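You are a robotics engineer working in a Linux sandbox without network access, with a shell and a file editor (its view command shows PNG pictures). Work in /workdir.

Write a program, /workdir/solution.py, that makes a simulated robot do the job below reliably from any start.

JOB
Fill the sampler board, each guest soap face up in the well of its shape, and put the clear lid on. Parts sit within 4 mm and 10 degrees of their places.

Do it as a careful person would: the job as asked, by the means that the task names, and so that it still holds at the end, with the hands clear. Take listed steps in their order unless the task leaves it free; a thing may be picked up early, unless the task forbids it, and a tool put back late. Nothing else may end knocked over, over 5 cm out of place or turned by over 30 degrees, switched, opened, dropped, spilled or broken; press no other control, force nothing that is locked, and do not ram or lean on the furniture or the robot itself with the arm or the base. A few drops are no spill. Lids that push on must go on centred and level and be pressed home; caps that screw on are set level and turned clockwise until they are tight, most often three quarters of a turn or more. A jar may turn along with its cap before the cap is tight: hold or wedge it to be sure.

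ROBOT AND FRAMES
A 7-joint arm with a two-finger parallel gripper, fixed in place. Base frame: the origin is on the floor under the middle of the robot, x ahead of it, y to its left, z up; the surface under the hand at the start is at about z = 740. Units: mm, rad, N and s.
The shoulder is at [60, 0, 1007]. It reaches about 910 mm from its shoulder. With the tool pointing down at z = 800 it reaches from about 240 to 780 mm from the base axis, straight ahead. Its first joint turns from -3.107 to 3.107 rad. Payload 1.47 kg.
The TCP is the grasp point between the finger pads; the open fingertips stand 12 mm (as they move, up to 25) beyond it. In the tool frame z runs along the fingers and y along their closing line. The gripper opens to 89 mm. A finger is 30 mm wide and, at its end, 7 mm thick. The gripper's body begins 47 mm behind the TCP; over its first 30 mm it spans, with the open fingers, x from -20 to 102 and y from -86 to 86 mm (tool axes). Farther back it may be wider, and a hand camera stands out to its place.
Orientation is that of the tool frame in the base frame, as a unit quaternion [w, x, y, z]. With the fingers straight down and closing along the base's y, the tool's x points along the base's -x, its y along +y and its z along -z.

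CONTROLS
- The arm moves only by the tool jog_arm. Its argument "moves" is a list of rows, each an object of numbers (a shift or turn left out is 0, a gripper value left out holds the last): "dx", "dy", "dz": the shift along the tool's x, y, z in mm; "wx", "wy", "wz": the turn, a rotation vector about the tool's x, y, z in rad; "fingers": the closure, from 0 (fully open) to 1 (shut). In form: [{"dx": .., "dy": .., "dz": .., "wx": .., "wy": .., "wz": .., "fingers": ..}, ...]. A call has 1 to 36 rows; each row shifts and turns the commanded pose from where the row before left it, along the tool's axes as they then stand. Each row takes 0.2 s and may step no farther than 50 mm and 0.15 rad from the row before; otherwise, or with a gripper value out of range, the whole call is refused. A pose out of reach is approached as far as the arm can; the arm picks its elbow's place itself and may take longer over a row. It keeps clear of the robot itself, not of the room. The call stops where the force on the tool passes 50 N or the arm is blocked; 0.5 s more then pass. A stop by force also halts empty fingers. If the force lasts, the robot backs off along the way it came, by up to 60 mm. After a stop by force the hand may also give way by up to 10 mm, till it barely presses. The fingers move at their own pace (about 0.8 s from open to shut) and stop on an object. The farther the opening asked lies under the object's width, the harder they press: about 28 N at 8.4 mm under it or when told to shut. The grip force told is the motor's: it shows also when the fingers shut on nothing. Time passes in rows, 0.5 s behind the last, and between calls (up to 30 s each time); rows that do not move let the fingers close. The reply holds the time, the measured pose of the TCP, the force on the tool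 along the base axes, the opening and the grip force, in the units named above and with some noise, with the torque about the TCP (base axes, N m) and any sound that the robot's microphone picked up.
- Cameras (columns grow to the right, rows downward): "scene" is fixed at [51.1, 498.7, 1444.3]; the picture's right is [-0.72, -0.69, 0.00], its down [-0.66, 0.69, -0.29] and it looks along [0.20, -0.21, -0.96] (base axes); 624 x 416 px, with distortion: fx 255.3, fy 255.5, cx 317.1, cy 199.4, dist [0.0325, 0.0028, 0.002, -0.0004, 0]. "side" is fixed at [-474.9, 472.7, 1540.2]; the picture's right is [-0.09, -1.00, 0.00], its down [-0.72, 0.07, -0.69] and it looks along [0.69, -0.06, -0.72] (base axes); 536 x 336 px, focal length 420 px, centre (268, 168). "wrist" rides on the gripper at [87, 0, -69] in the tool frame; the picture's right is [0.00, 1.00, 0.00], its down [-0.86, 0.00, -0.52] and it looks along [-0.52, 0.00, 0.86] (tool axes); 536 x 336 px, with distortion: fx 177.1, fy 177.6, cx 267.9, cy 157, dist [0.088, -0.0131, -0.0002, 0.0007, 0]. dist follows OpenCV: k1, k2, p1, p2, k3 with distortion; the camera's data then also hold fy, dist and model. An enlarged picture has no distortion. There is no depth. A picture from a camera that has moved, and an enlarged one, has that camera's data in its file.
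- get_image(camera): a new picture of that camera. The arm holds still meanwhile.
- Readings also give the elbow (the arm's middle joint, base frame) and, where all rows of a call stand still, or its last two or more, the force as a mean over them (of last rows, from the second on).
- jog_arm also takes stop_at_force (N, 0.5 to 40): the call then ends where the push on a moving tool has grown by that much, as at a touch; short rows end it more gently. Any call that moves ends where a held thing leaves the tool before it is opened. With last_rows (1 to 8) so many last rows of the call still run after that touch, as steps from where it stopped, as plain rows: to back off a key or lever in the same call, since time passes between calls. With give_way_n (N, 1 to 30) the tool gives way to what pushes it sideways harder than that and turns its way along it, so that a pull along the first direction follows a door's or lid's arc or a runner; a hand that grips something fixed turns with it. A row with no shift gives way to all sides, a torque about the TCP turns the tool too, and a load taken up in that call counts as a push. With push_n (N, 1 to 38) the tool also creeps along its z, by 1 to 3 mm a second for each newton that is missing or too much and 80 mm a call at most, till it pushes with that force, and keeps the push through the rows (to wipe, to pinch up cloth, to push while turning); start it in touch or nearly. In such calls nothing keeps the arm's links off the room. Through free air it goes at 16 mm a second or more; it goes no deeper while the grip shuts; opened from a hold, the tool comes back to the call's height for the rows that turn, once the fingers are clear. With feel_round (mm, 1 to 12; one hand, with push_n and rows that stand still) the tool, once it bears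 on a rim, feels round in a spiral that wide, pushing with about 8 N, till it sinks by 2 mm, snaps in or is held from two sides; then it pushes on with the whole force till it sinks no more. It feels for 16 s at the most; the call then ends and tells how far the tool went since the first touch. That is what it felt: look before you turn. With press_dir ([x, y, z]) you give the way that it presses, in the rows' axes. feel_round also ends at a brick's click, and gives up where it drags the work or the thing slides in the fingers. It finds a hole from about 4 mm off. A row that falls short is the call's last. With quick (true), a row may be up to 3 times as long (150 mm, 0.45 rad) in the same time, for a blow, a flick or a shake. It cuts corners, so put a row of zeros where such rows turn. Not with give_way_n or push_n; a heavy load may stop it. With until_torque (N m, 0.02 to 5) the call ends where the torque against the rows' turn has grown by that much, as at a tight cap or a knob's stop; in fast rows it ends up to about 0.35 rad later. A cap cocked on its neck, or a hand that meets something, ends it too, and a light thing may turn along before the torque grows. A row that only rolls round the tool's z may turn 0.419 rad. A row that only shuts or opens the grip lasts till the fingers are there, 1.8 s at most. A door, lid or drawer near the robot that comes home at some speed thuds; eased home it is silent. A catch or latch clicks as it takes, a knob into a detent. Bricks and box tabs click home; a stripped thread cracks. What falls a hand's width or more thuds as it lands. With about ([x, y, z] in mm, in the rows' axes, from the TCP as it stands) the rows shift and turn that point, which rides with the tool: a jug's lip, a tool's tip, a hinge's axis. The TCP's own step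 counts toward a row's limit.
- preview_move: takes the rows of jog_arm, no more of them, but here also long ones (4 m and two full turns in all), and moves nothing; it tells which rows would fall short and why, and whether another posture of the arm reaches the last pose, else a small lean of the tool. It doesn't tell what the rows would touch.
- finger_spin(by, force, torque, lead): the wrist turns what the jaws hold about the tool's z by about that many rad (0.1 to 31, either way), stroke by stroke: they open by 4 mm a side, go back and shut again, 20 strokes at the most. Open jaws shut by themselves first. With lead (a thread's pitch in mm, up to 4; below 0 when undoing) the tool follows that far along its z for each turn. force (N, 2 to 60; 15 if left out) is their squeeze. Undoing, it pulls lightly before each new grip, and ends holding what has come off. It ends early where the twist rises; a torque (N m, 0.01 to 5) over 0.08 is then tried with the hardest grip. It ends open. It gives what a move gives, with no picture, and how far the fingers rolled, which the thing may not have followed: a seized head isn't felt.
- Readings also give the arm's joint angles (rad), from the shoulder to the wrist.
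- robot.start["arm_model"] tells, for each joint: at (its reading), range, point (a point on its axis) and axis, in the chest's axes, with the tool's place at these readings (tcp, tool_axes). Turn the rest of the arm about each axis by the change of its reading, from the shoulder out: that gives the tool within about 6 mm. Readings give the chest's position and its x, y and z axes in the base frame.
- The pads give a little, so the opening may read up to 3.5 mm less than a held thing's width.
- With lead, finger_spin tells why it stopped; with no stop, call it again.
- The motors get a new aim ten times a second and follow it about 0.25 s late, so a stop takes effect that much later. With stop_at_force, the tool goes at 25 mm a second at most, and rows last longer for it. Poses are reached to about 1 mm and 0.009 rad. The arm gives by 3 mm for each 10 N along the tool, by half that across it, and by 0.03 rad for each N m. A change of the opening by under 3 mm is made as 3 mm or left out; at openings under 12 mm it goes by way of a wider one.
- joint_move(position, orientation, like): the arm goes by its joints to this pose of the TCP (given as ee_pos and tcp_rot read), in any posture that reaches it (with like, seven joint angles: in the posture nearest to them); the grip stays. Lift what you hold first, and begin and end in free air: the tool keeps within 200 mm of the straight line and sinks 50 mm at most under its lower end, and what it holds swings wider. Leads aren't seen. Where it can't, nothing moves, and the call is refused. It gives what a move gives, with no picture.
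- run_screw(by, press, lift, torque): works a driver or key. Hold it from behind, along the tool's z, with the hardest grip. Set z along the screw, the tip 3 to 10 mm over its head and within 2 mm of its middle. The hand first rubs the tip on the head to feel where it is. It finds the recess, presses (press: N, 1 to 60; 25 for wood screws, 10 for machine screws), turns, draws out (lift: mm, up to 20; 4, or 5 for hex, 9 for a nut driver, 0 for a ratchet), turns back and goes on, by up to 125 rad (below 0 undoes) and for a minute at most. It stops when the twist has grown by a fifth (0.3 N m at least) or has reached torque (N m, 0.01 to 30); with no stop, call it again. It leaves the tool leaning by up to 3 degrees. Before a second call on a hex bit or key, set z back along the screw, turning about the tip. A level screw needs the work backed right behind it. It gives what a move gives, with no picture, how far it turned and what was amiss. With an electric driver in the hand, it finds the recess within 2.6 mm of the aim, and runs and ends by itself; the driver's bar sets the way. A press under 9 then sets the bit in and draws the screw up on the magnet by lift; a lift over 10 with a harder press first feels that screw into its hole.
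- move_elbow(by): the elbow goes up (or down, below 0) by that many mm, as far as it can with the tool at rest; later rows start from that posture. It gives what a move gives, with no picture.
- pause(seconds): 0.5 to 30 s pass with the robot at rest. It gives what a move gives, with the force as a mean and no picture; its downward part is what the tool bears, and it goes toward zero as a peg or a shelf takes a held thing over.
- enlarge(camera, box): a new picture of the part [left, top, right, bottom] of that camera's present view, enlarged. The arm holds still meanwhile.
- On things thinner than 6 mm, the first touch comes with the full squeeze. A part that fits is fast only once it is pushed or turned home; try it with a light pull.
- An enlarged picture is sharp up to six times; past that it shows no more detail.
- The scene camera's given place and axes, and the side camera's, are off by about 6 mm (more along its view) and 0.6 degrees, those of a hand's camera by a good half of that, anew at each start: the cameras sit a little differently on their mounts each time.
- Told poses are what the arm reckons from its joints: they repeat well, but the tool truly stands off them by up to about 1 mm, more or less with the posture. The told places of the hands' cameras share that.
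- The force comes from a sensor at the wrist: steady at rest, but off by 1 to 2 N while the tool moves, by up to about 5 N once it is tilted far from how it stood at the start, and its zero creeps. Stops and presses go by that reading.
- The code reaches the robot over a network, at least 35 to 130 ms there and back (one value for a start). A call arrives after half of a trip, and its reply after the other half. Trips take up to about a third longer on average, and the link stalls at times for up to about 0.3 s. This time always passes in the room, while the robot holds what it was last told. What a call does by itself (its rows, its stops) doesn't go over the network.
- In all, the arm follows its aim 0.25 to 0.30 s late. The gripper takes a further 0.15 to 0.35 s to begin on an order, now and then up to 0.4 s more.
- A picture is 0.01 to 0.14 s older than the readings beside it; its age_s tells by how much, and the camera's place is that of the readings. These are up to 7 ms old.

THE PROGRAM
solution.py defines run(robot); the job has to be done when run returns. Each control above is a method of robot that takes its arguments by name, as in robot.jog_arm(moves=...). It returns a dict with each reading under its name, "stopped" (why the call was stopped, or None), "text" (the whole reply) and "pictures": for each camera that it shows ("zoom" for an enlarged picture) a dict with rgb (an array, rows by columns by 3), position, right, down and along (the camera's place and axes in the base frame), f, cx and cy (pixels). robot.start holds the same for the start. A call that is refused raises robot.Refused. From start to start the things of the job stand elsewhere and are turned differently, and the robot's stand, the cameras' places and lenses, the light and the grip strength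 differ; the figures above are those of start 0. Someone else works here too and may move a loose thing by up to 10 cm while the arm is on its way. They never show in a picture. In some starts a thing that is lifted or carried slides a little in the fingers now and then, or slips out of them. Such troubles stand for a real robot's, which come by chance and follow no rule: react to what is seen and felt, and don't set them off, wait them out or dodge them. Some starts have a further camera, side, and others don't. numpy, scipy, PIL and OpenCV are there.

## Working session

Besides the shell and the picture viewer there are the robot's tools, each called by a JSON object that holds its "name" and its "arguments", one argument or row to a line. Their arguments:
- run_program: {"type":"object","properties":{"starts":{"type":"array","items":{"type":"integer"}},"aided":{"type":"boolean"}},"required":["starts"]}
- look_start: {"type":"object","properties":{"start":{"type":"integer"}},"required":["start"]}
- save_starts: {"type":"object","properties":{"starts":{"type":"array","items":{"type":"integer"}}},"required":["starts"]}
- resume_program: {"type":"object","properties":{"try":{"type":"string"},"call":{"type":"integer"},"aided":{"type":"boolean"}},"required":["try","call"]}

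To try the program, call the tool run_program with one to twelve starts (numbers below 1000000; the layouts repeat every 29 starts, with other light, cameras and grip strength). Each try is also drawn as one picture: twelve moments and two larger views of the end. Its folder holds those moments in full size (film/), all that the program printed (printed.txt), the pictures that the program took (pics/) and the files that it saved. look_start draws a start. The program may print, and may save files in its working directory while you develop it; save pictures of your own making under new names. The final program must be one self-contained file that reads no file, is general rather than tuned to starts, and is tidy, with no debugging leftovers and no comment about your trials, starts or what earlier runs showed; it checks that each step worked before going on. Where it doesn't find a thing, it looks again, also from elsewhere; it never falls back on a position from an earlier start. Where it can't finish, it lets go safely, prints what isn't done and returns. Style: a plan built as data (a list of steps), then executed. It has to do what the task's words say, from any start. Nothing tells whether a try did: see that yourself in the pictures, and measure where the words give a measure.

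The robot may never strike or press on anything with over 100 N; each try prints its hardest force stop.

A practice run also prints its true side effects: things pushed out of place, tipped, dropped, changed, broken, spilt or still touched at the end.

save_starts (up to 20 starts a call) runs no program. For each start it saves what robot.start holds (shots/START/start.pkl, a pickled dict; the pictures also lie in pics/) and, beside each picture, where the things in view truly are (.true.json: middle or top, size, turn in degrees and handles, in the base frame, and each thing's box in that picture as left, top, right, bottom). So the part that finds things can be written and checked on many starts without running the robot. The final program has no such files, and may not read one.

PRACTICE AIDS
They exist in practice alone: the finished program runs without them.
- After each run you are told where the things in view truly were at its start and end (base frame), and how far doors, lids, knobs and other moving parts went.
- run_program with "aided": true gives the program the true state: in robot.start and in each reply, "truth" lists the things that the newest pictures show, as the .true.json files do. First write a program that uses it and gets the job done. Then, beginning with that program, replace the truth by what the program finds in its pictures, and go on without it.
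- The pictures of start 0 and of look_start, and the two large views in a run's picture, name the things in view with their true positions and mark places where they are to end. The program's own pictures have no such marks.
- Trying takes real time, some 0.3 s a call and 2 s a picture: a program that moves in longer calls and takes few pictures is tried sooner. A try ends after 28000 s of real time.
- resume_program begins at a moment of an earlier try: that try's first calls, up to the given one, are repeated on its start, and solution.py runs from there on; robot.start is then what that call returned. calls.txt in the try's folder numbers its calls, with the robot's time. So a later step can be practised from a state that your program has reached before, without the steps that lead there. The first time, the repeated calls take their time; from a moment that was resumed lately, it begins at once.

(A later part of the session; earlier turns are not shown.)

```bash
cd /workdir && cat src/3_arm.py src/4_plan.py
```

```text
# ---------------------------------------------------------------- moving the arm

DOWN = pose(turn=(np.pi, 0, 0))
MAX_STRETCH = 644.0
Reach = namedtuple("Reach", "stretch bend roll")


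def tool_pose(position, heading, lean=0.0):
    """Fingers down with the camera toward heading; a lean raises the camera's side."""
    return level(position, heading) @ DOWN @ pose(turn=(0, lean, 0))


def backed(tool, by):
    return tool @ pose((0, 0, -by))


def withdrawn(tool):
    """Where the hand goes from a part it has let go; a finger under the part must not lift it."""
    if abs(tool[2, 1]) < 0.5:
        return backed(tool, 30)
    return pose(-35 * unit(tool[:3, 2] * [1, 1, 0])) @ tool


def radius_of(point):
    return np.hypot(point[0] - SHOULDER[0], point[1] - SHOULDER[1])


def azimuth_of(point):
    return np.arctan2(point[1] - SHOULDER[1], point[0] - SHOULDER[0])


def around_shoulder(radius, azimuth, z):
    return np.r_[SHOULDER[:2] + turned([radius, 0], azimuth), z]


def posture_of(tool):
    """The tool's tilt (two angles) and roll, as seen along the outstretched arm."""
    axes = (level((0, 0, 0), -azimuth_of(tool[:3, 3])) @ tool)[:3, :3]
    tilt = unit(np.cross([0, 0, -1], axes[:, 2])) * np.arccos(np.clip(-axes[2, 2], -1, 1))
    x = Rotation.from_rotvec(-tilt).apply(axes[:, 0])
    return np.array([tilt[0], tilt[1], np.arctan2(x[1], x[0])])


def with_posture(position, posture):
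    tilted = level(position, azimuth_of(position)) @ pose(turn=(*posture[:2], 0))
    return tilted @ tool_pose((0, 0, 0), posture[2])


def arm_for(tool):
    """How long the arm is for this pose with its elbow up, and how the wrist bends and rolls."""
    axis = tool[:3, 2]
    flange = tool[:3, 3] - HAND_LENGTH * axis - SHOULDER
    forearm = unit(flange * [1, 1, 0])
    for _ in range(3):
        offset = unit(forearm - axis * (forearm @ axis))
        wrist = flange - WRIST_OFFSET * offset
        stretch = norm(wrist)
        fold = (stretch ** 2 + FOREARM ** 2 - UPPER_ARM ** 2) / (2 * stretch * FOREARM)
        pitch = np.arcsin(wrist[2] / stretch) - np.arccos(np.clip(fold, -1, 1)) - FOREARM_DROOP
        forearm = np.r_[unit(wrist[:2]) * np.cos(pitch), np.sin(pitch)]
    return Reach(stretch, np.arccos(forearm @ axis),
                 np.arctan2(offset @ tool[:3, 1], offset @ tool[:3, 0]))


def is_cramped(tool):
    return min(radius_of(tool[:3, 3]), radius_of(tool[:3, 3] - HAND_LENGTH * tool[:3, 2])) < 190


def within_reach(tool):
    """The pose, shifted toward or away from the shoulder as far as the arm needs it."""
    outward = pose(around_shoulder(4.0, azimuth_of(tool[:3, 3]), SHOULDER[2]) - SHOULDER)
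    while arm_for(tool).stretch > MAX_STRETCH and not is_cramped(tool):
        tool = inverse(outward) @ tool
    while is_cramped(tool):
        tool = outward @ tool
    return tool


def viewpoint(point, distance, roll, lean, slant):
    """A pose whose camera sees the point from that distance and slant off the vertical."""
    heading = azimuth_of(point) + roll
    eye = point + distance * np.r_[turned([np.sin(slant), 0], heading), np.cos(slant)]
    return tool_pose(eye, heading, lean) @ pose(-CAMERA_MOUNT[:3, 3])


def way_between(start, end, wrist_roll):
    """Closely spaced poses on a straight way that gives the robot's own stand a wide berth.

    The wrist rolls from wrist_roll the way that keeps it inside its range.
    """
    ends = np.array([start[:3, 3], end[:3, 3]])
    postures = np.array([posture_of(start), posture_of(end)])
    if abs(wrap(postures[1, 2] - postures[0, 2])) < 0.2:
        wrist_roll = postures[1, 2]
    postures[0, 2] = wrist_roll + wrap(postures[0, 2] - wrist_roll)
    berths = np.minimum([radius_of(point) for point in ends], 360)
    length = norm(ends[1] - ends[0])
    count = int(min(4 * length, 100 + length / 2) + 60 * norm(postures[1] - postures[0])) + 2
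    for share in np.linspace(0, 1, count)[1:-1]:
        mix = np.array([1 - share, share])
        point = mix @ ends
        point = around_shoulder(max(radius_of(point), mix @ berths), azimuth_of(point), point[2])
        yield with_posture(point, mix @ postures)
    yield end


class Arm:
    """Turns poses into rows of jog_arm and keeps track of the commanded pose."""

    def __init__(self, robot):
        self.robot = robot
        self.read(robot.start)
        self.aim = self.tool

    def read(self, reply):
        w, x, y, z = reply["tcp_rot"]
        self.tool = pose(reply["ee_pos"], Rotation.from_quat([x, y, z, w]).as_rotvec())
        self.opening, self.stopped = reply["opening"], reply["stopped"]
        self.twist, self.wrist_roll = abs(reply["joint angles"][2]), -reply["joint angles"][6]

    def rows_along(self, stops, step):
        """Rows that lead through the poses in turn, none of them longer than step."""
        def row(start, end):
            shift = inverse(start) @ end
            return np.r_[shift[:3, 3], Rotation.from_matrix(shift[:3, :3]).as_rotvec()]

        rows, start = [], self.aim
        for stop in stops:
            last = start
            for point in way_between(start, stop, self.wrist_roll):
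                longer = row(start, point)
                if norm(longer[:3]) > step or norm(longer[3:]) > 0.14:
                    rows.append(row(start, last))
                    start = last
                last = point
            if np.abs(row(start, stop)).max() > 1e-6:
                rows.append(row(start, stop))
            start = stop
        return [dict(zip(("dx", "dy", "dz", "wx", "wy", "wz"), map(float, row))) for row in rows]

    def move(self, *stops, opening=None, step=40.0, touch=None):
        """Go through poses, or with touch until that force is felt. Tells whether it got there."""
        rows = self.rows_along(stops, step) + [{"dx": 0.0} for _ in range(1 if touch else 2)]
        if opening is not None:
            rows[0]["fingers"] = closure(opening)
        guard = {"stop_at_force": touch} if touch else {}
        for sent in range(0, len(rows), 36):
            self.read(self.robot.jog_arm(moves=rows[sent:sent + 36], **guard))
            if self.stopped:
                break
        miss = difference(self.tool, stops[-1])
        arrived = not self.stopped and norm(miss[:3]) < 3 and norm(miss[3:]) < 0.03
        self.aim = nudged(stops[-1], 0.2 * miss) if arrived else self.tool
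        return arrived

    def set_fingers(self, opening):
        self.read(self.robot.jog_arm(moves=[{"fingers": closure(opening)}] + [{"dx": 0.0}] * 3))

    def untwist(self, tool):
        """Go by the joints to an upright pose in free air, in the posture with the elbow up."""
        x, y, z, w = map(float, Rotation.from_matrix(tool[:3, :3]).as_quat())
        like = [float(azimuth_of(tool[:3, 3])), 0.3, 0.0, 1.7, 0.0, 1.1, 0.0]
        self.read(self.robot.joint_move(
            position=tool[:3, 3].tolist(), orientation=[w, x, y, z], like=like))
        self.aim = self.tool


def closure(opening):
    return float(np.clip(1 - opening / MAX_OPENING, 0, 1))


# ---------------------------------------------------------------- choosing a grip

# tool is the tool's pose in the part's frame, and rest the part's pose as this grip puts it down.
Grip = namedtuple("Grip", "tool width cost rest")
Move = namedtuple("Move", "cost grip seat stop")     # ends in a seat or at a stop on the table
NO_MOVE = Move(np.inf, None, None, None)
Obstacle = namedtuple("Obstacle", "outline top")

TIP_MARGIN = 1.5       # kept between the fingertips and the board
RELEASE_PLAY = 5.0
LIFT = 65.0
MAX_LEAN = {"camera up": 1.0, "camera down": 0.55, "sideways": 0.85}


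def obstacle(frame, outline, height):
    return Obstacle(apply(frame, at_height(outline, 0.0))[:, :2], frame[2, 3] + height)


@lru_cache(maxsize=None)
def hand_points(opening):
    """Points on the surface of the hand, in the tool frame."""
    points = []
    for low, high in np.vstack([hand_boxes(opening), CAMERA_AND_WRIST]):
        counts = np.clip(np.ceil((high - low) / 4) + 1, 2, 9).astype(int)
        box = grid(*map(np.linspace, low, high, counts))
        points.append(box[((box == low) | (box == high)).any(1)])
    return np.vstack(points)


def clearance(tool, opening, obstacles):
    """The least distance between the hand and the obstacles, up to 10 mm."""
    points = apply(tool, hand_points(round(opening)))
    least = 10.0
    for outline, top in obstacles:
        low = points[points[:, 2] < top + least]
        if len(low):
            least = min(least, np.maximum(outside(outline, low[:, :2]), low[:, 2] - top).min())
    return least


def foot_of(tool, opening):
    """The height of the fingers' lowest corner."""
    tips = at_height(rectangle(2 * FINGER_HALF_WIDTH, opening + 14), fingertip(opening))
    return apply(tool, tips)[:, 2].min()


def release_height(tool, width):
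    """How far above the well's floor a part has to be let go; tool is in the part's frame."""
    return max(SINK + TIP_MARGIN - foot_of(tool, width), 0.0)


def closing_lines(part):
    """For each way to pinch a part's outline: the tool's heading, the middle, width and cost."""
    for degrees, cost in part.grips.items():
        for heading in np.radians([degrees + 90, degrees - 90]):
            x, y = turned(part.handle, -heading).T
            touching = [x[y < y.min() + 0.4], x[y > y.max() - 0.4]]
            middle = (max(map(min, touching)) + min(map(max, touching))) / 2
            yield heading, turned([middle, (y.min() + y.max()) / 2], heading), np.ptp(y), cost


@lru_cache(maxsize=None)
def upright_grips(part):
    """The grips from above the face, upright or leaning for more reach."""
    grips, pivot = [], part.tip_height + 4
    for heading, centre, width, cost in closing_lines(part):
        for lean in np.arange(0, 0.91, 0.075):
            dip = FINGER_HALF_WIDTH * np.sin(lean)
            beyond = (pivot - max(part.tip_height, part.least_tip_height + dip)) / np.cos(lean)
            tool = tool_pose((*centre, pivot), heading, lean)
            grips.append(Grip(tool @ pose((0, 0, beyond - fingertip(width))), width, cost, np.eye(4)))
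    return grips


@lru_cache(maxsize=None)
def righting_grips(soap):
    """The grips from all sides, for a soap that has fallen over or lies in a tight place."""
    grips, half = [], SOAP_HEIGHT / 2
    for heading, centre, width, cost in closing_lines(soap):
        for lean in np.arange(-np.pi, np.pi, np.pi / 18):
            for overlap, aside in grid([8, 13], [-7, 0, 7]):
                beyond = overlap - half * abs(np.cos(lean))
                tool = tool_pose((*centre, half), heading, lean) @ pose((aside, 0, beyond))
                limit = MAX_LEAN["camera up" if lean > 0 else "camera down"]
                grips.append(righting(soap, tool, width, limit,
                                      cost / 2 + abs(aside) / 5 + (13 - overlap) / 3))
    for heading, side, beyond in grid(np.arange(24) * np.pi / 12, [-1, 1], [-8, -3, 2]):
        tool = tool_pose((0, 0, half), heading) @ pose(turn=(side * np.pi / 2, 0, 0))
        grips.append(righting(soap, tool @ pose((0, 0, beyond)), SOAP_HEIGHT + 0.6,
                              MAX_LEAN["sideways"], (2 - beyond) / 3))
    return grips


def righting(soap, tips, width, limit, cost):
    """The grip with the fingertips there, which puts the soap down as nearly face up as it can.

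    Let go at a tilt under 0.75 rad a soap settles face up; from more it comes to lie on its side.
    """
    tool = tips @ pose((0, 0, -fingertip(width)))
    tilt = max(np.pi - tilt_of(tool) - limit, 0.0)
    rest = pose(turn=tilt * unit(np.cross(tool[:3, 2] + 1e-9 * tool[:3, 0], (0, 0, -1))))
    rest = raised(rest, -soap.corners(rest)[:, 2].min())
    drop = max(2 - apply(rest @ tool, hand_points(round(width + RELEASE_PLAY)))[:, 2].min(), 0)
    cost += drop + np.interp(tilt, [0, 0.75, 0.8, 1.9, 2.0], [0, 5, 25, 27, 50])
    return Grip(tool, width, cost, raised(rest, drop))


class Planner:
    """Chooses how to move one part among the obstacles; shunned are tool poses that failed."""

    def __init__(self, part, board, obstacles, shunned):
        self.part, self.board, self.obstacles, self.shunned = part, board, obstacles, shunned

    def hand_cost(self, tool, opening):
        """How awkward it is to come down to this pose; infinite where it can't be done."""
        tilt = np.pi - tilt_of(tool)
        if tilt > 1.1 or is_cramped(tool):
            return np.inf
        stretch, bend, roll = arm_for(tool)
        stretch = max(stretch, *(arm_for(above).stretch for above in (
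            raised(tool, LIFT), raised(backed(tool, 30), LIFT - 25))))
        swing = abs(roll - posture_of(tool)[2])
        if stretch > MAX_STRETCH or abs(roll) > 2.8 or not 0.3 < bend < 2.3 or swing > 1.3:
            return np.inf
        room = clearance(tool, opening, self.obstacles)
        strains = np.maximum([(stretch - 630) / 7, (abs(roll) - 2.5) * 10, (0.5 - bend) * 8,
                              (swing - 0.6) * 3, (4 - room) * 0.55], 0)
        failures = sum(norm(off[:2]) < 30 and norm(off[3:]) < 0.35
                       for off in (difference(tool, other) for other in self.shunned))
        cost = 3 * tilt + 5 * tilt ** 2 + 0.15 * roll ** 2 + strains @ strains + 4 * failures
        return cost if room > -3 else np.inf

    def pick_cost(self, frame, grip):
        return self.hand_cost(frame @ grip.tool, grip.width + self.part.play)

    def seat_cost(self, seat, tool, width):
        """The cost of seating the part, held with the tool there in its frame."""
        height = release_height(tool, width)
        if height > SINK - 1.5:
            return np.inf
        return self.hand_cost(raised(self.board @ seat, height) @ tool, width + RELEASE_PLAY)

    @cached_property
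    def seatings(self):
        """For each grip that can seat the part, the best way to do it."""
        seats = [self.part.seat @ turn for turn in self.part.turns]
        moves = [min((Move(grip.cost + self.seat_cost(seat, grip.tool, grip.width), grip, seat, None)
                      for seat in seats), key=first)
                 for grip in upright_grips(self.part) if np.pi - tilt_of(grip.tool) < 0.5]
        return [move for move in moves if move.cost < np.inf]

    def transfer(self, frame):
        """The best way from where the part lies straight to its seat."""
        return min((move._replace(cost=move.cost + self.pick_cost(frame, move.grip))
                    for move in self.seatings), key=first, default=NO_MOVE)

    def put_down(self, grips, spot):
        """The best way on to the seat by a stop at this spot, of grips that come with a cost."""
        moves = []
        for yaw in np.arange(0, 2 * np.pi, np.pi / 9):
            onward = min(self.transfer(level(spot, yaw)).cost, 50)
            for cost, grip in grips:
                stop = level(spot, yaw) @ grip.rest
                there = max(self.hand_cost(tool, grip.width + self.part.play)
                            for tool in (stop @ grip.tool, withdrawn(stop @ grip.tool)))
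                moves.append(Move(cost + there + onward, grip, None, stop))
        return min(moves, key=first, default=NO_MOVE)

    def detour(self, frame, spot, grips):
        """The best way by a stop at this spot."""
        picks = [(grip.cost + self.pick_cost(frame, grip), grip) for grip in grips]
        picks = [pick for pick in picks if pick[0] < np.inf]
        picks.sort(key=lambda pick: pick[0] + 6 * (np.pi - tilt_of(pick[1].rest @ pick[1].tool)))
        return self.put_down(picks[:20], spot)

    def best_move(self, frame, spot):
        """Straight to the seat, unless a stop at the spot makes things much easier."""
        direct = self.transfer(frame)
        if direct.cost < 4:
            return direct
        detour = self.detour(frame, spot, upright_grips(self.part))
        if self.part is not LID and (tilt_of(frame) > 0.1 or min(direct.cost, detour.cost) > 15):
            detour = min(detour, self.detour(frame, spot, righting_grips(self.part)), key=first)
        return detour if detour.cost + 2.5 < direct.cost else direct
```

```bash
cd /workdir && cat src/5_scene.py
```

```text
# ---------------------------------------------------------------- what is where

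class Setback(Exception):
    """Something didn't work out; undoes names the parts that turned out not to be in place."""

    def __init__(self, reason, undoes=()):
        super().__init__(reason)
        self.undoes = undoes


class Scene:
    """What is known of the things on the table, and the cameras that tell it."""

    def __init__(self, robot, arm):
        self.robot, self.arm = robot, arm
        self.tints, self.correction = {}, np.eye(4)
        self.first_views = {camera: self.view(camera, picture)
                            for camera, picture in robot.start["pictures"].items()}
        self.table, self.table_z = np.zeros((0, 2)), TABLE_Z
        self.board = self.lid = None
        self.board_way = np.zeros(3)                  # of the board's length, as last measured
        self.places = {name: [] for name in SOAPS}    # where each soap may be, likeliest first
        self.filled = set()

    def view(self, camera, picture):
        on_hand = (self.correction, self.arm.opening) if camera == "wrist" else ()
        view = View(picture, self.tints.get(camera), *on_hand)
        self.tints[camera] = view.table_tint
        return view

    def look(self, camera="wrist"):
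        return self.view(camera, self.robot.get_image(camera=camera)["pictures"][camera])

    def look_closely(self, points, margin=1.3):
        """An enlarged picture from the hand that holds these points."""
        lens = self.first_views["wrist"]
        camera = self.arm.tool @ CAMERA_MOUNT @ self.correction
        pixels = lens.project(apply(lens.frame @ inverse(camera), points))
        low, high = (np.clip(bound(pixels, 0), 0, lens.size) for bound in (np.min, np.max))
        half = lens.size / 2 * np.clip(margin * ((high - low) / lens.size).max(), 0.2, 0.9)
        middle = np.clip((low + high) / 2, half, lens.size - half)
        box = [int(round(side)) for side in (*(middle - half), *(middle + half))]
        return self.view("wrist", self.robot.enlarge(camera="wrist", box=box)["pictures"]["zoom"])

    def survey(self, views):
        """Take in all that wide pictures show."""
        near = np.array([*SHOULDER[:2] + turned([450, 0], azimuth_of(self.arm.tool[:3, 3])) / 2,
                         TABLE_Z])
        for view in views:
            outline = view.table_outline()
            if outline is not None:
                corners = view.on_plane(outline, TABLE_Z)[:, :2]
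                self.table = hull(np.vstack([self.table, corners[norm(corners) < 1500]]))
        if self.board is None:
            score, frame = max((find_board(view, near, 800) for view in views), key=first)
            self.board = frame if score > 0.25 else None
        if self.lid is None:
            score, frame = max((find_lid(view, near, 800, self.board) for view in views), key=first)
            self.lid = frame if score > 0.1 else None
        self.note_soaps(views)

    def note_soaps(self, views):
        """Put clear sightings of the loose soaps first and keep doubtful ones for later."""
        for name in SOAPS.keys() - self.filled:
            sightings = [(score * self.trust(view, middle), middle) for view in views
                         for score, middle in soap_sightings(view, SOAPS[name])]
            sightings.sort(key=first, reverse=True)
            ranked = [middle for score, middle in sightings if score > 0.5] + self.places[name]
            self.places[name] = []
            for middle in ranked + [middle for _, middle in sightings]:
                if all(norm(middle - other) > 35 for other in self.places[name]):
                    self.places[name].append(middle)

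    def note_place(self, part, frame):
        if part is LID:
            self.lid = level((*frame[:2, 3], self.table_z), yaw_of(frame))
        else:
            middle = apply(frame, (0, 0, SOAP_HEIGHT / 2))
            self.places[part.name] = [np.r_[middle[:2], self.table_z + SOAP_HEIGHT / 2]]

    def trust(self, view, point):
        """Less for what is seen from afar, or where the board and the lid add their colours."""
        busy = any(frame is not None and outside(CASE, apply(inverse(frame), point)[:2]) < 8
                   for frame in (self.board, self.lid))
        return (0.3 if busy else 1.0) * np.interp(view.scale(point), [0.3, 0.6], [0.6, 1.0])

    def see_board(self, views, spread, in_front=()):
        """Measure the board, and find it anew if it has been moved."""
        targets = [board_target(view, self.filled, in_front) for view in views]
        fits = [fit(targets, self.board, spread, 8)]
        if fits[0].quality < 0.8 or self.board[:3, 0] @ self.board_way <= 0:
            rough = find_board(views[0], self.board[:3, 3], 130)[1]
            fits += [fit(targets, raised(rough, self.table_z - TABLE_Z) @ turn, spread, 12)
                     for turn in LID.turns if rough is not None]
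        if self.filled:
            fits = [found for found in fits if found.frame[:3, 0] @ self.board_way > 0]
        if not fits or best_fit(fits).quality < 0.65:
            raise Setback("the board is not to be seen", undoes=["board"])
        self.board = best_fit(fits).frame
        self.board_way = self.board[:3, 0]

    def glimpse_board(self, views, in_front=()):
        """Refine the board's pose from the few edges that a close view shows."""
        targets = [board_target(view, self.filled, in_front) for view in views]
        self.board = fit(targets, self.board, (0.4, 0.4, 0.3, 0.001, 0.001, 0.002), 2).frame

    def shows_seated(self, view, soap):
        seat = self.board @ soap.seat
        found = fit(soap_targets([view], soap, upper_only=True), seat, IN_WELL, 1.5)
        return (found.quality > 0.65 and norm(found.frame[:3, 3] - seat[:3, 3]) < 2.5
                and face_likeness(view, soap, found.frame) > 0.2)

    def obstacles(self, but):
        """The table, and then all that stands on it."""
        found = [Obstacle(rectangle(9000, 9000), self.table_z),
                 obstacle(self.board, CASE, WELL_FLOOR), obstacle(self.board, SLAB, BOARD_TOP)]
        if self.lid is not None and but is not LID:
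            found += [obstacle(self.lid, CASE, LID_FRAME[1]), obstacle(self.lid, LID.handle, KNOB_TOP)]
        for name, soap in SOAPS.items():
            if soap is not but and name in self.filled:
                found.append(obstacle(self.board @ soap.seat, soap.hull, SOAP_HEIGHT))
            elif soap is not but and self.places[name]:
                frame = level((*self.places[name][0][:2], self.table_z), 0)
                found.append(obstacle(frame, circle(25), SOAP_HEIGHT))
        return found

    def spots(self, radii, step, near):
        """Points on the table, the nearest first, each with its distance from the table's edge."""
        points = [around_shoulder(radius, azimuth, self.table_z)
                  for radius in radii for azimuth in np.arange(-2.4, 2.5, step)]
        points.sort(key=lambda point: norm(point[:2] - near[:2]))
        if len(self.table) < 3:
            return [(0.0, point) for point in points]
        spots = [(-outside(self.table, point[:2]), point) for point in points]
        return [spot for spot in spots if spot[0] >= min(80, max(spots, key=first)[0])]

    def free_spot(self, part, near):
        """A handy place with room all round it, well inside the table's edges."""
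        def room(inside, point):
            gaps = [outside(thing.outline, point[:2]) for thing in things]
            return min(norm(part.hull).max() + 60, *gaps, inside - (0 if part is LID else 120))

        things = self.obstacles(but=part)[1:]
        return max(self.spots(range(400, 641, 40), 0.07, near), key=lambda spot: room(*spot))[1]
```

```bash
cd /workdir && cat src/6_job.py
```

```text
# ---------------------------------------------------------------- the job

Hold = namedtuple("Hold", "part grip in_hand")

TOUCH = 4.0
GAP = 3.5                           # above the board's top, for the last look
CALIBRATION_VIEWS = [(300, 0, 0, 0.2), (240, 1.4, 0, 0.2), (270, 1.3, -0.3, 0.75),
                     (240, -1.3, 0.4, 0), (240, -1.7, 0, 0.2)]   # distance, roll, lean, slant


def misfit(part, frame, goal):
    """How far, at most, the underside of a part lies beside its place."""
    underside = at_height(part.hull, 0.0)
    return norm((apply(frame, underside) - apply(goal, underside))[:, :2]).max()


class Job:
    def __init__(self, robot):
        self.arm = Arm(robot)
        self.scene = Scene(robot, self.arm)
        self.hold = None
        self.shunned = []

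    # ---- moving

    def go(self, *stops, **how):
        """A move that has to get through."""
        arrived = self.arm.move(*stops, **how)
        self.check_hold()
        miss = difference(self.arm.tool, stops[-1])
        if not arrived and (self.arm.stopped or norm(miss[:3]) > 15 or norm(miss[3:]) > 0.15):
            self.shunned.append(stops[-1])
            raise Setback(f"a move fell short ({self.arm.stopped or 'out of reach'})")

    def check_hold(self):
        if self.hold and self.arm.stopped:
            self.arm.set_fingers(0)
        if self.hold and self.arm.opening < 12:
            (part, _, in_hand), self.hold = self.hold, None
            self.scene.note_place(part, self.arm.tool @ in_hand)
            raise Setback(f"the {part.name} slipped out of the fingers")

    def overhead(self, tool):
        """The pose, raised till the hand and its load clear all that stands on the table."""
        points = apply(tool, hand_points(30))
        if self.hold:
            points = np.vstack([points, self.hold.part.corners(tool @ self.hold.in_hand)])
        return raised(tool, max(self.scene.table_z + KNOB_TOP + 8 - points[:, 2].min(), 0))

    def travel(self, target, opening=None):
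        ends = [self.overhead(self.arm.aim), self.overhead(target)]
        way = list(way_between(*ends, self.arm.wrist_roll))
        sag = self.overhead(way[len(way) // 2])[2, 3] - way[len(way) // 2][2, 3]
        self.go(*(raised(end, sag) for end in ends), target, opening=opening)

    def untwist(self, near, limit=0.8):
        """Set the arm's posture right, over the middle of the table, if the elbow has wandered."""
        if self.arm.twist > limit:
            spot = max(self.scene.spots([520], 0.1, near), key=lambda spot: min(spot[0], 250))[1]
            home = tool_pose(spot + (0, 0, 240), azimuth_of(spot))
            if not self.arm.move(self.overhead(self.arm.aim), home):
                self.arm.move(raised(self.arm.aim, 100))
            self.arm.untwist(home)
            self.check_hold()

    def look_at(self, point, distance, roll=None):
        """Bring the hand camera over a point, at a slant; if it is far off, from the near side."""
        self.untwist(point)
        if roll is None:
            roll = np.clip(self.arm.wrist_roll, -1.6, 1.6) if radius_of(point) < 600 else 0.0
        tool = viewpoint(point, distance, roll, 0.0, 0.45)
        if arm_for(tool).stretch > MAX_STRETCH + 0.12 * distance:
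            tool = viewpoint(point, distance, 0.4 * roll, 0.5, -0.45)
        self.travel(within_reach(tool), MAX_OPENING)

    def look_round(self, points, distance):
        """Close views of these points from three sides."""
        views = []
        for roll in np.array([2.0, 0.0, -2.0]) * np.copysign(1, self.arm.wrist_roll):
            self.look_at(points.mean(0), distance, roll)
            views.append(self.scene.look_closely(points, 1.1))
        return views

    def searches(self):
        """Yields at once, and then after each look over the table from another place."""
        yield
        for _, spot in self.scene.spots([480], 0.5, self.arm.tool[:3, 3]):
            self.untwist(spot)
            self.travel(within_reach(viewpoint(spot, 400, 0.0, 0.3, 0.1)), MAX_OPENING)
            self.scene.survey([self.scene.look(camera) for camera in self.scene.first_views])
            yield

    # ---- the board

    def survey(self):
        self.scene.survey(list(self.scene.first_views.values()))

    def find_board(self):
        scene = self.scene
        for _ in self.searches():
            if scene.board is not None:
                self.travel(within_reach(viewpoint(scene.board[:3, 3], *CALIBRATION_VIEWS[0])))
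                view = scene.look()
                try:
                    scene.see_board([view], FREE)
                    return scene.note_soaps([view])
                except Setback:
                    scene.board = None
        raise Setback("the board was not found")

    def calibrate(self):
        scene, views, boards = self.scene, [], []
        self.find_board()
        self.untwist(scene.board[:3, 3], limit=0.35)
        for view in CALIBRATION_VIEWS:
            top = raised(scene.board, BOARD_TOP)
            self.travel(within_reach(viewpoint(top[:3, 3], *view)), MAX_OPENING)
            views.append(scene.look_closely(apply(top, at_height(SLAB, 0.0)), margin=1.1))
            scene.see_board(views[-1:], FREE)
            boards.append(scene.board)
        correction, board, disagreement = solve_mount(views, boards)
        if disagreement > 2.0:
            raise Setback("the views of the board disagree")
        scene.correction, scene.board, scene.table_z = correction, board, board[2, 3]

    # ---- taking and placing

    def planner(self, part):
        return Planner(part, self.scene.board, self.scene.obstacles(but=part), self.shunned)

    def measure_again(self, part, guess):
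        """A view of a part at rest from between the fingers, and the part's pose in it."""
        if part is LID:
            view = self.scene.look()
            return view, fit([lid_target(view)], guess, ON_TABLE, 5)
        view = self.scene.look_closely(part.corners(guess))
        return view, fit_soap_again(view, part, guess)

    def pick(self, part, frame, grip):
        """Come up to a part, look at it once more from just before it, and grip it."""
        opening = grip.width + part.play
        handle = apply(inverse(grip.tool), part.hides(np.eye(4))[0])
        standoff = fingertip(opening) + 10 - handle[:, 2].min()
        self.travel(backed(frame @ grip.tool, standoff), opening)
        found = self.measure_again(part, frame)[1]
        if found.quality < 0.5 or misfit(part, found.frame, frame) > 6:
            self.shunned.append(frame @ grip.tool)
            raise Setback(f"the {part.name} is not where it was")
        tool = found.frame @ grip.tool
        reached = self.arm.move(backed(tool, standoff - 6), tool, step=4, touch=2 * TOUCH)
        if reached:
            self.arm.set_fingers(0)
        if not reached or not 18 < self.arm.opening < opening - 3:
            self.shunned.append(tool)
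            self.arm.set_fingers(opening)
            self.go(backed(self.arm.aim, standoff), step=15)
            raise Setback(f"the fingers got no hold of the {part.name}")
        self.hold = Hold(part, grip, inverse(grip.tool))
        view, gripped = self.measure_again(part, found.frame)
        frame = gripped.frame if gripped.quality > 0.6 else found.frame
        self.hold = Hold(part, grip, inverse(view.tool) @ frame)

    def measure_held(self, beside=np.zeros((0, 3))):
        """Where the part in the hand is now, as it may have slid, and the views that tell it."""
        scene, (part, _, in_hand) = self.scene, self.hold
        frame = self.arm.tool @ in_hand
        if part is LID:
            halves = [rectangle(150, 136) + (x, 0) for x in (-78, 78)]
            views = [scene.look_closely(apply(frame, at_height(half, 20.0)), 1.0) for half in halves]
            found = fit_held_lid(views, views[0].tool @ in_hand)
        else:
            views = [scene.look_closely(np.vstack([part.corners(frame), beside]), 1.5)]
            found = fit_held_soap(views[0], part, views[0].tool @ in_hand)
        if found.quality < 0.6:
            raise Setback(f"the {part.name} sits badly in the fingers")
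        self.hold = self.hold._replace(in_hand=inverse(views[0].tool) @ found.frame)
        return found.frame, views

    def hover_over(self, seat):
        """Carry the held part over its seat, and see there how both of them stand."""
        scene, part = self.scene, self.hold.part
        for _ in range(4):
            before = scene.board
            self.travel(self.overhead(before @ seat @ inverse(self.hold.in_hand)))
            frame, views = self.measure_held(part.corners(before @ seat, SINK))
            scene.see_board([scene.look()] + views, ON_TABLE, part.hides(frame))
            if self.planner(part).seat_cost(
                    seat, inverse(self.hold.in_hand), self.arm.opening) == np.inf:
                raise Setback(f"the {part.name} needs another grip")
            if misfit(part, frame, scene.board @ seat) < 8:
                return frame
        raise Setback(f"the {part.name} does not come over its place")

    def align(self, seat, frame):
        """Bring the held part just above its seat; gives the tool's pose with the part seated."""
        scene, part = self.scene, self.hold.part
        for _ in range(4):
            goal = raised(scene.board @ seat, SINK + GAP)
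            tool = goal @ inverse(frame) @ self.arm.aim
            self.go(raised(tool, max(frame[2, 3] - goal[2, 3] - 10, 0)), tool, step=5, touch=TOUCH)
            frame, views = self.measure_held()
            scene.glimpse_board(views, part.hides(frame))
            goal = scene.board @ seat
            if misfit(part, frame, goal) < 1.0 and norm(difference(frame, goal)[3:5]) < 0.03:
                break
        return goal @ inverse(frame) @ self.arm.aim

    def lower_into(self, seat):
        """Set the held part into its seat and let go of it."""
        part = self.hold.part
        for aside in (0, 0, 0.9, -0.9):
            seated = self.align(seat, self.hover_over(seat))
            seated = pose(aside * unit(seated[:3, 0] * [1, 1, 0])) @ seated
            short_by = release_height(inverse(self.hold.in_hand), self.arm.opening)
            self.arm.move(raised(seated, SINK + GAP - 1), raised(seated, short_by or -1.5),
                          step=1.5, touch=TOUCH)
            self.check_hold()
            if self.arm.tool[2, 3] - seated[2, 3] < min(short_by + 3, SINK - 1):
                return self.let_go(RELEASE_PLAY + 2)
            self.go(raised(self.arm.aim, 15), step=10)
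        self.shunned.append(seated)
        raise Setback(f"the {part.name} does not go into its place")

    def let_go(self, play):
        self.scene.note_place(self.hold.part, self.arm.tool @ self.hold.in_hand)
        self.arm.set_fingers(self.arm.opening + play)
        self.hold = None
        away = withdrawn(self.arm.aim)
        self.go(away, self.overhead(away), step=10)

    def set_down(self, tool):
        """Lower the held part till it touches, which it should with the tool there, and let go."""
        self.travel(self.overhead(tool))
        self.arm.move(raised(tool, 12), step=4, touch=TOUCH)
        if not self.arm.stopped:
            self.arm.move(raised(tool, -12), step=1.5, touch=TOUCH)
        self.check_hold()
        self.let_go(self.hold.part.play)

    def bring_home(self, part, find):
        """Move a part to its seat, by stops on the table if it has to be turned or righted."""
        for _ in range(5):
            frame = find()
            if frame is None:
                return
            move = self.planner(part).best_move(frame, self.scene.free_spot(part, frame[:3, 3]))
            if move.cost == np.inf:
                break
            self.pick(part, frame, move.grip)
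            if move.stop is None:
                return self.lower_into(move.seat)
            self.set_down(move.stop @ move.grip.tool)
        raise Setback(f"the {part.name} can't be brought to its place")

    def get_clear(self):
        """Bring the hand up from among the things, and put down what it still holds."""
        self.go(self.overhead(self.arm.aim), step=20)
        if self.hold:
            part, grip, _ = self.hold
            self.untwist(self.arm.tool[:3, 3])
            spot = self.scene.free_spot(part, self.arm.tool[:3, 3])
            self.set_down(self.planner(part).put_down([(0, grip)], spot).stop @ grip.tool)

    def put_down_here(self):
        """The last resort to empty the hand."""
        if self.hold:
            lowest = self.hold.part.corners(self.arm.aim @ self.hold.in_hand)[:, 2].min()
            self.arm.move(raised(self.arm.aim, self.scene.table_z - lowest), step=2, touch=TOUCH)
            self.let_go(RELEASE_PLAY + 2)

    # ---- the soaps

    def places_of(self, soap):
        """Yields the places where a soap may be, each with the hand camera over it."""
        scene = self.scene
        for _ in self.searches():
            tried, expected = [], scene.places[soap.name][:1]
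            for _ in range(5):
                fresh = [place for place in scene.places[soap.name]
                         if all(norm(place - other) > 35 for other in tried)]
                if not fresh:
                    break
                self.look_at(fresh[0], 200)
                view = scene.look()
                scene.note_soaps([view])
                seen = [middle for _, middle in soap_sightings(view, soap)
                        if norm(middle - fresh[0]) < 45]
                tried += fresh[:1] + seen[:1]
                yield from seen[:1]
            for place in expected:
                self.look_at(place, 200)
                yield place
            scene.places[soap.name] = []

    def find_soap(self, soap):
        """The pose of a soap, or None if it sits face up in its well."""
        scene = self.scene
        for place in self.places_of(soap):
            near = np.r_[place[:2], scene.table_z]
            view = scene.look_closely(soap.corners(level(near, 0)), 1.9)
            if norm((scene.board @ soap.seat)[:2, 3] - near[:2]) < 30:
                scene.glimpse_board([view])
                if (scene.shows_seated(view, soap)
                        and panel_evidence(view, soap, scene.board @ soap.seat) > 0):
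                    return None
            found = fit_standing_soap(view, soap, near, 15)
            if (found.quality < 0.75 or face_likeness(view, soap, found.frame) < 0.4
                    or panel_evidence(view, soap, found.frame) <= 0):
                if colour_area(view, soap, near) < 250:
                    continue
                views = self.look_round(near + grid([-40, 40], [-40, 40], [0, 45]), 200)
                found = fit_fallen_soap(views, soap, near + (0, 0, SOAP_HEIGHT / 2))
            if found.quality > 0.55:
                scene.note_place(soap, found.frame)
                return found.frame
        raise Setback(f"the {soap.name} was not found")

    def seat_soap(self, soap):
        scene = self.scene
        self.bring_home(soap, lambda: self.find_soap(soap))
        view = scene.look_closely(soap.corners(scene.board @ soap.seat), 1.6)
        if not scene.shows_seated(view, soap):
            raise Setback(f"the {soap.name} is not seated")
        scene.filled.add(soap.name)

    def check_wells(self):
        scene, missing = self.scene, []
        self.look_at(scene.board[:3, 3], 260)
        scene.see_board([scene.look()], ON_TABLE)
        view = scene.look_closely(LID.corners(scene.board), 1.1)
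        scene.see_board([view], ON_TABLE)
        for soap in [soap for soap in SOAPS.values() if not scene.shows_seated(view, soap)]:
            self.look_at((scene.board @ soap.seat)[:3, 3], 200)
            scene.see_board([scene.look()], ON_TABLE)
            if not scene.shows_seated(scene.look_closely(soap.corners(scene.board @ soap.seat)), soap):
                missing.append(soap.name)
                scene.filled.discard(soap.name)
                scene.note_place(soap, scene.board @ soap.seat)
        if missing:
            raise Setback("not seated: " + ", ".join(missing), undoes=missing)

    # ---- the lid

    def is_closed(self, frame):
        """Whether the lid, in this pose, sits home on the board."""
        return any(norm(LID.corners(frame) - LID.corners(self.scene.board @ LID.seat @ turn)).max()
                   < 3.5 for turn in LID.turns)

    def find_lid(self):
        """The pose of the lid, or None if it sits home on the board."""
        scene = self.scene
        for _ in self.searches():
            if scene.lid is None:
                continue
            self.look_at(scene.lid[:3, 3], 320)
            view = scene.look()
            roughs = [find_lid(view, scene.lid[:3, 3], 150, scene.board, lift)[1]
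                      for lift in (0, 12, 24, 34)]
            roughs = [raised(rough, scene.table_z - TABLE_Z) for rough in roughs if rough is not None]
            scene.lid = None
            if not roughs:
                continue
            view = scene.look_closely(LID.corners(roughs[0]), 1.15)
            found = fit([lid_target(view)], roughs[0], ON_TABLE, 12)
            if found.quality < 0.8:
                found = fit_fallen_lid(self.look_round(LID.corners(roughs[-1]), 320), roughs)
            if found.quality > 0.4:
                scene.note_place(LID, found.frame)
                return None if self.is_closed(found.frame) else found.frame
        raise Setback("the lid was not found")

    def put_lid_on(self):
        self.bring_home(LID, self.find_lid)

    def check_lid(self):
        scene = self.scene
        self.look_at(scene.board[:3, 3], 280)
        view = scene.look_closely(LID.corners(scene.board), 1.2)
        found = fit([lid_target(view)], scene.board @ LID.seat, FREE, 6)
        if found.quality < 0.5 or not self.is_closed(found.frame):
            raise Setback("the lid is not seated", undoes=["lid"])


# ---------------------------------------------------------------- the plan

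Step = namedtuple("Step", "name title action arguments after")

PLAN = [
    Step("survey", "look over the table", Job.survey, (), []),
    Step("board", "measure the board", Job.calibrate, (), ["survey"]),
    *(Step(name, f"seat the {name} soap", Job.seat_soap, (soap,), ["board"])
      for name, soap in SOAPS.items()),
    Step("wells", "check the wells", Job.check_wells, (), ["board", *SOAPS]),
    Step("lid", "put the lid on", Job.put_lid_on, (), ["board", "wells"]),
    Step("closed", "check the lid", Job.check_lid, (), ["lid"]),
]
TRIES = 9


def run(robot):
    job, done, failures = Job(robot), set(), Counter()
    troubles = (Setback, robot.Refused, ValueError, cv2.error)
    while True:
        due = [step for step in PLAN if step.name not in done and done.issuperset(step.after)
               and failures[step.name] < TRIES]
        if not due:
            break
        step = min(due, key=lambda step: failures[step.name] // 3)
        try:
            step.action(job, *step.arguments)
            done.add(step.name)
            print("done:", step.title)
        except troubles as trouble:
            print(f"{step.title}: {trouble}")
            failures[step.name] += 1
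            done.difference_update(getattr(trouble, "undoes", ()))
            for recover in (job.get_clear, job.get_clear, job.put_down_here):
                with suppress(*troubles):
                    recover()
    for step in PLAN:
        if step.name not in done:
            print("NOT DONE:", step.title)
```

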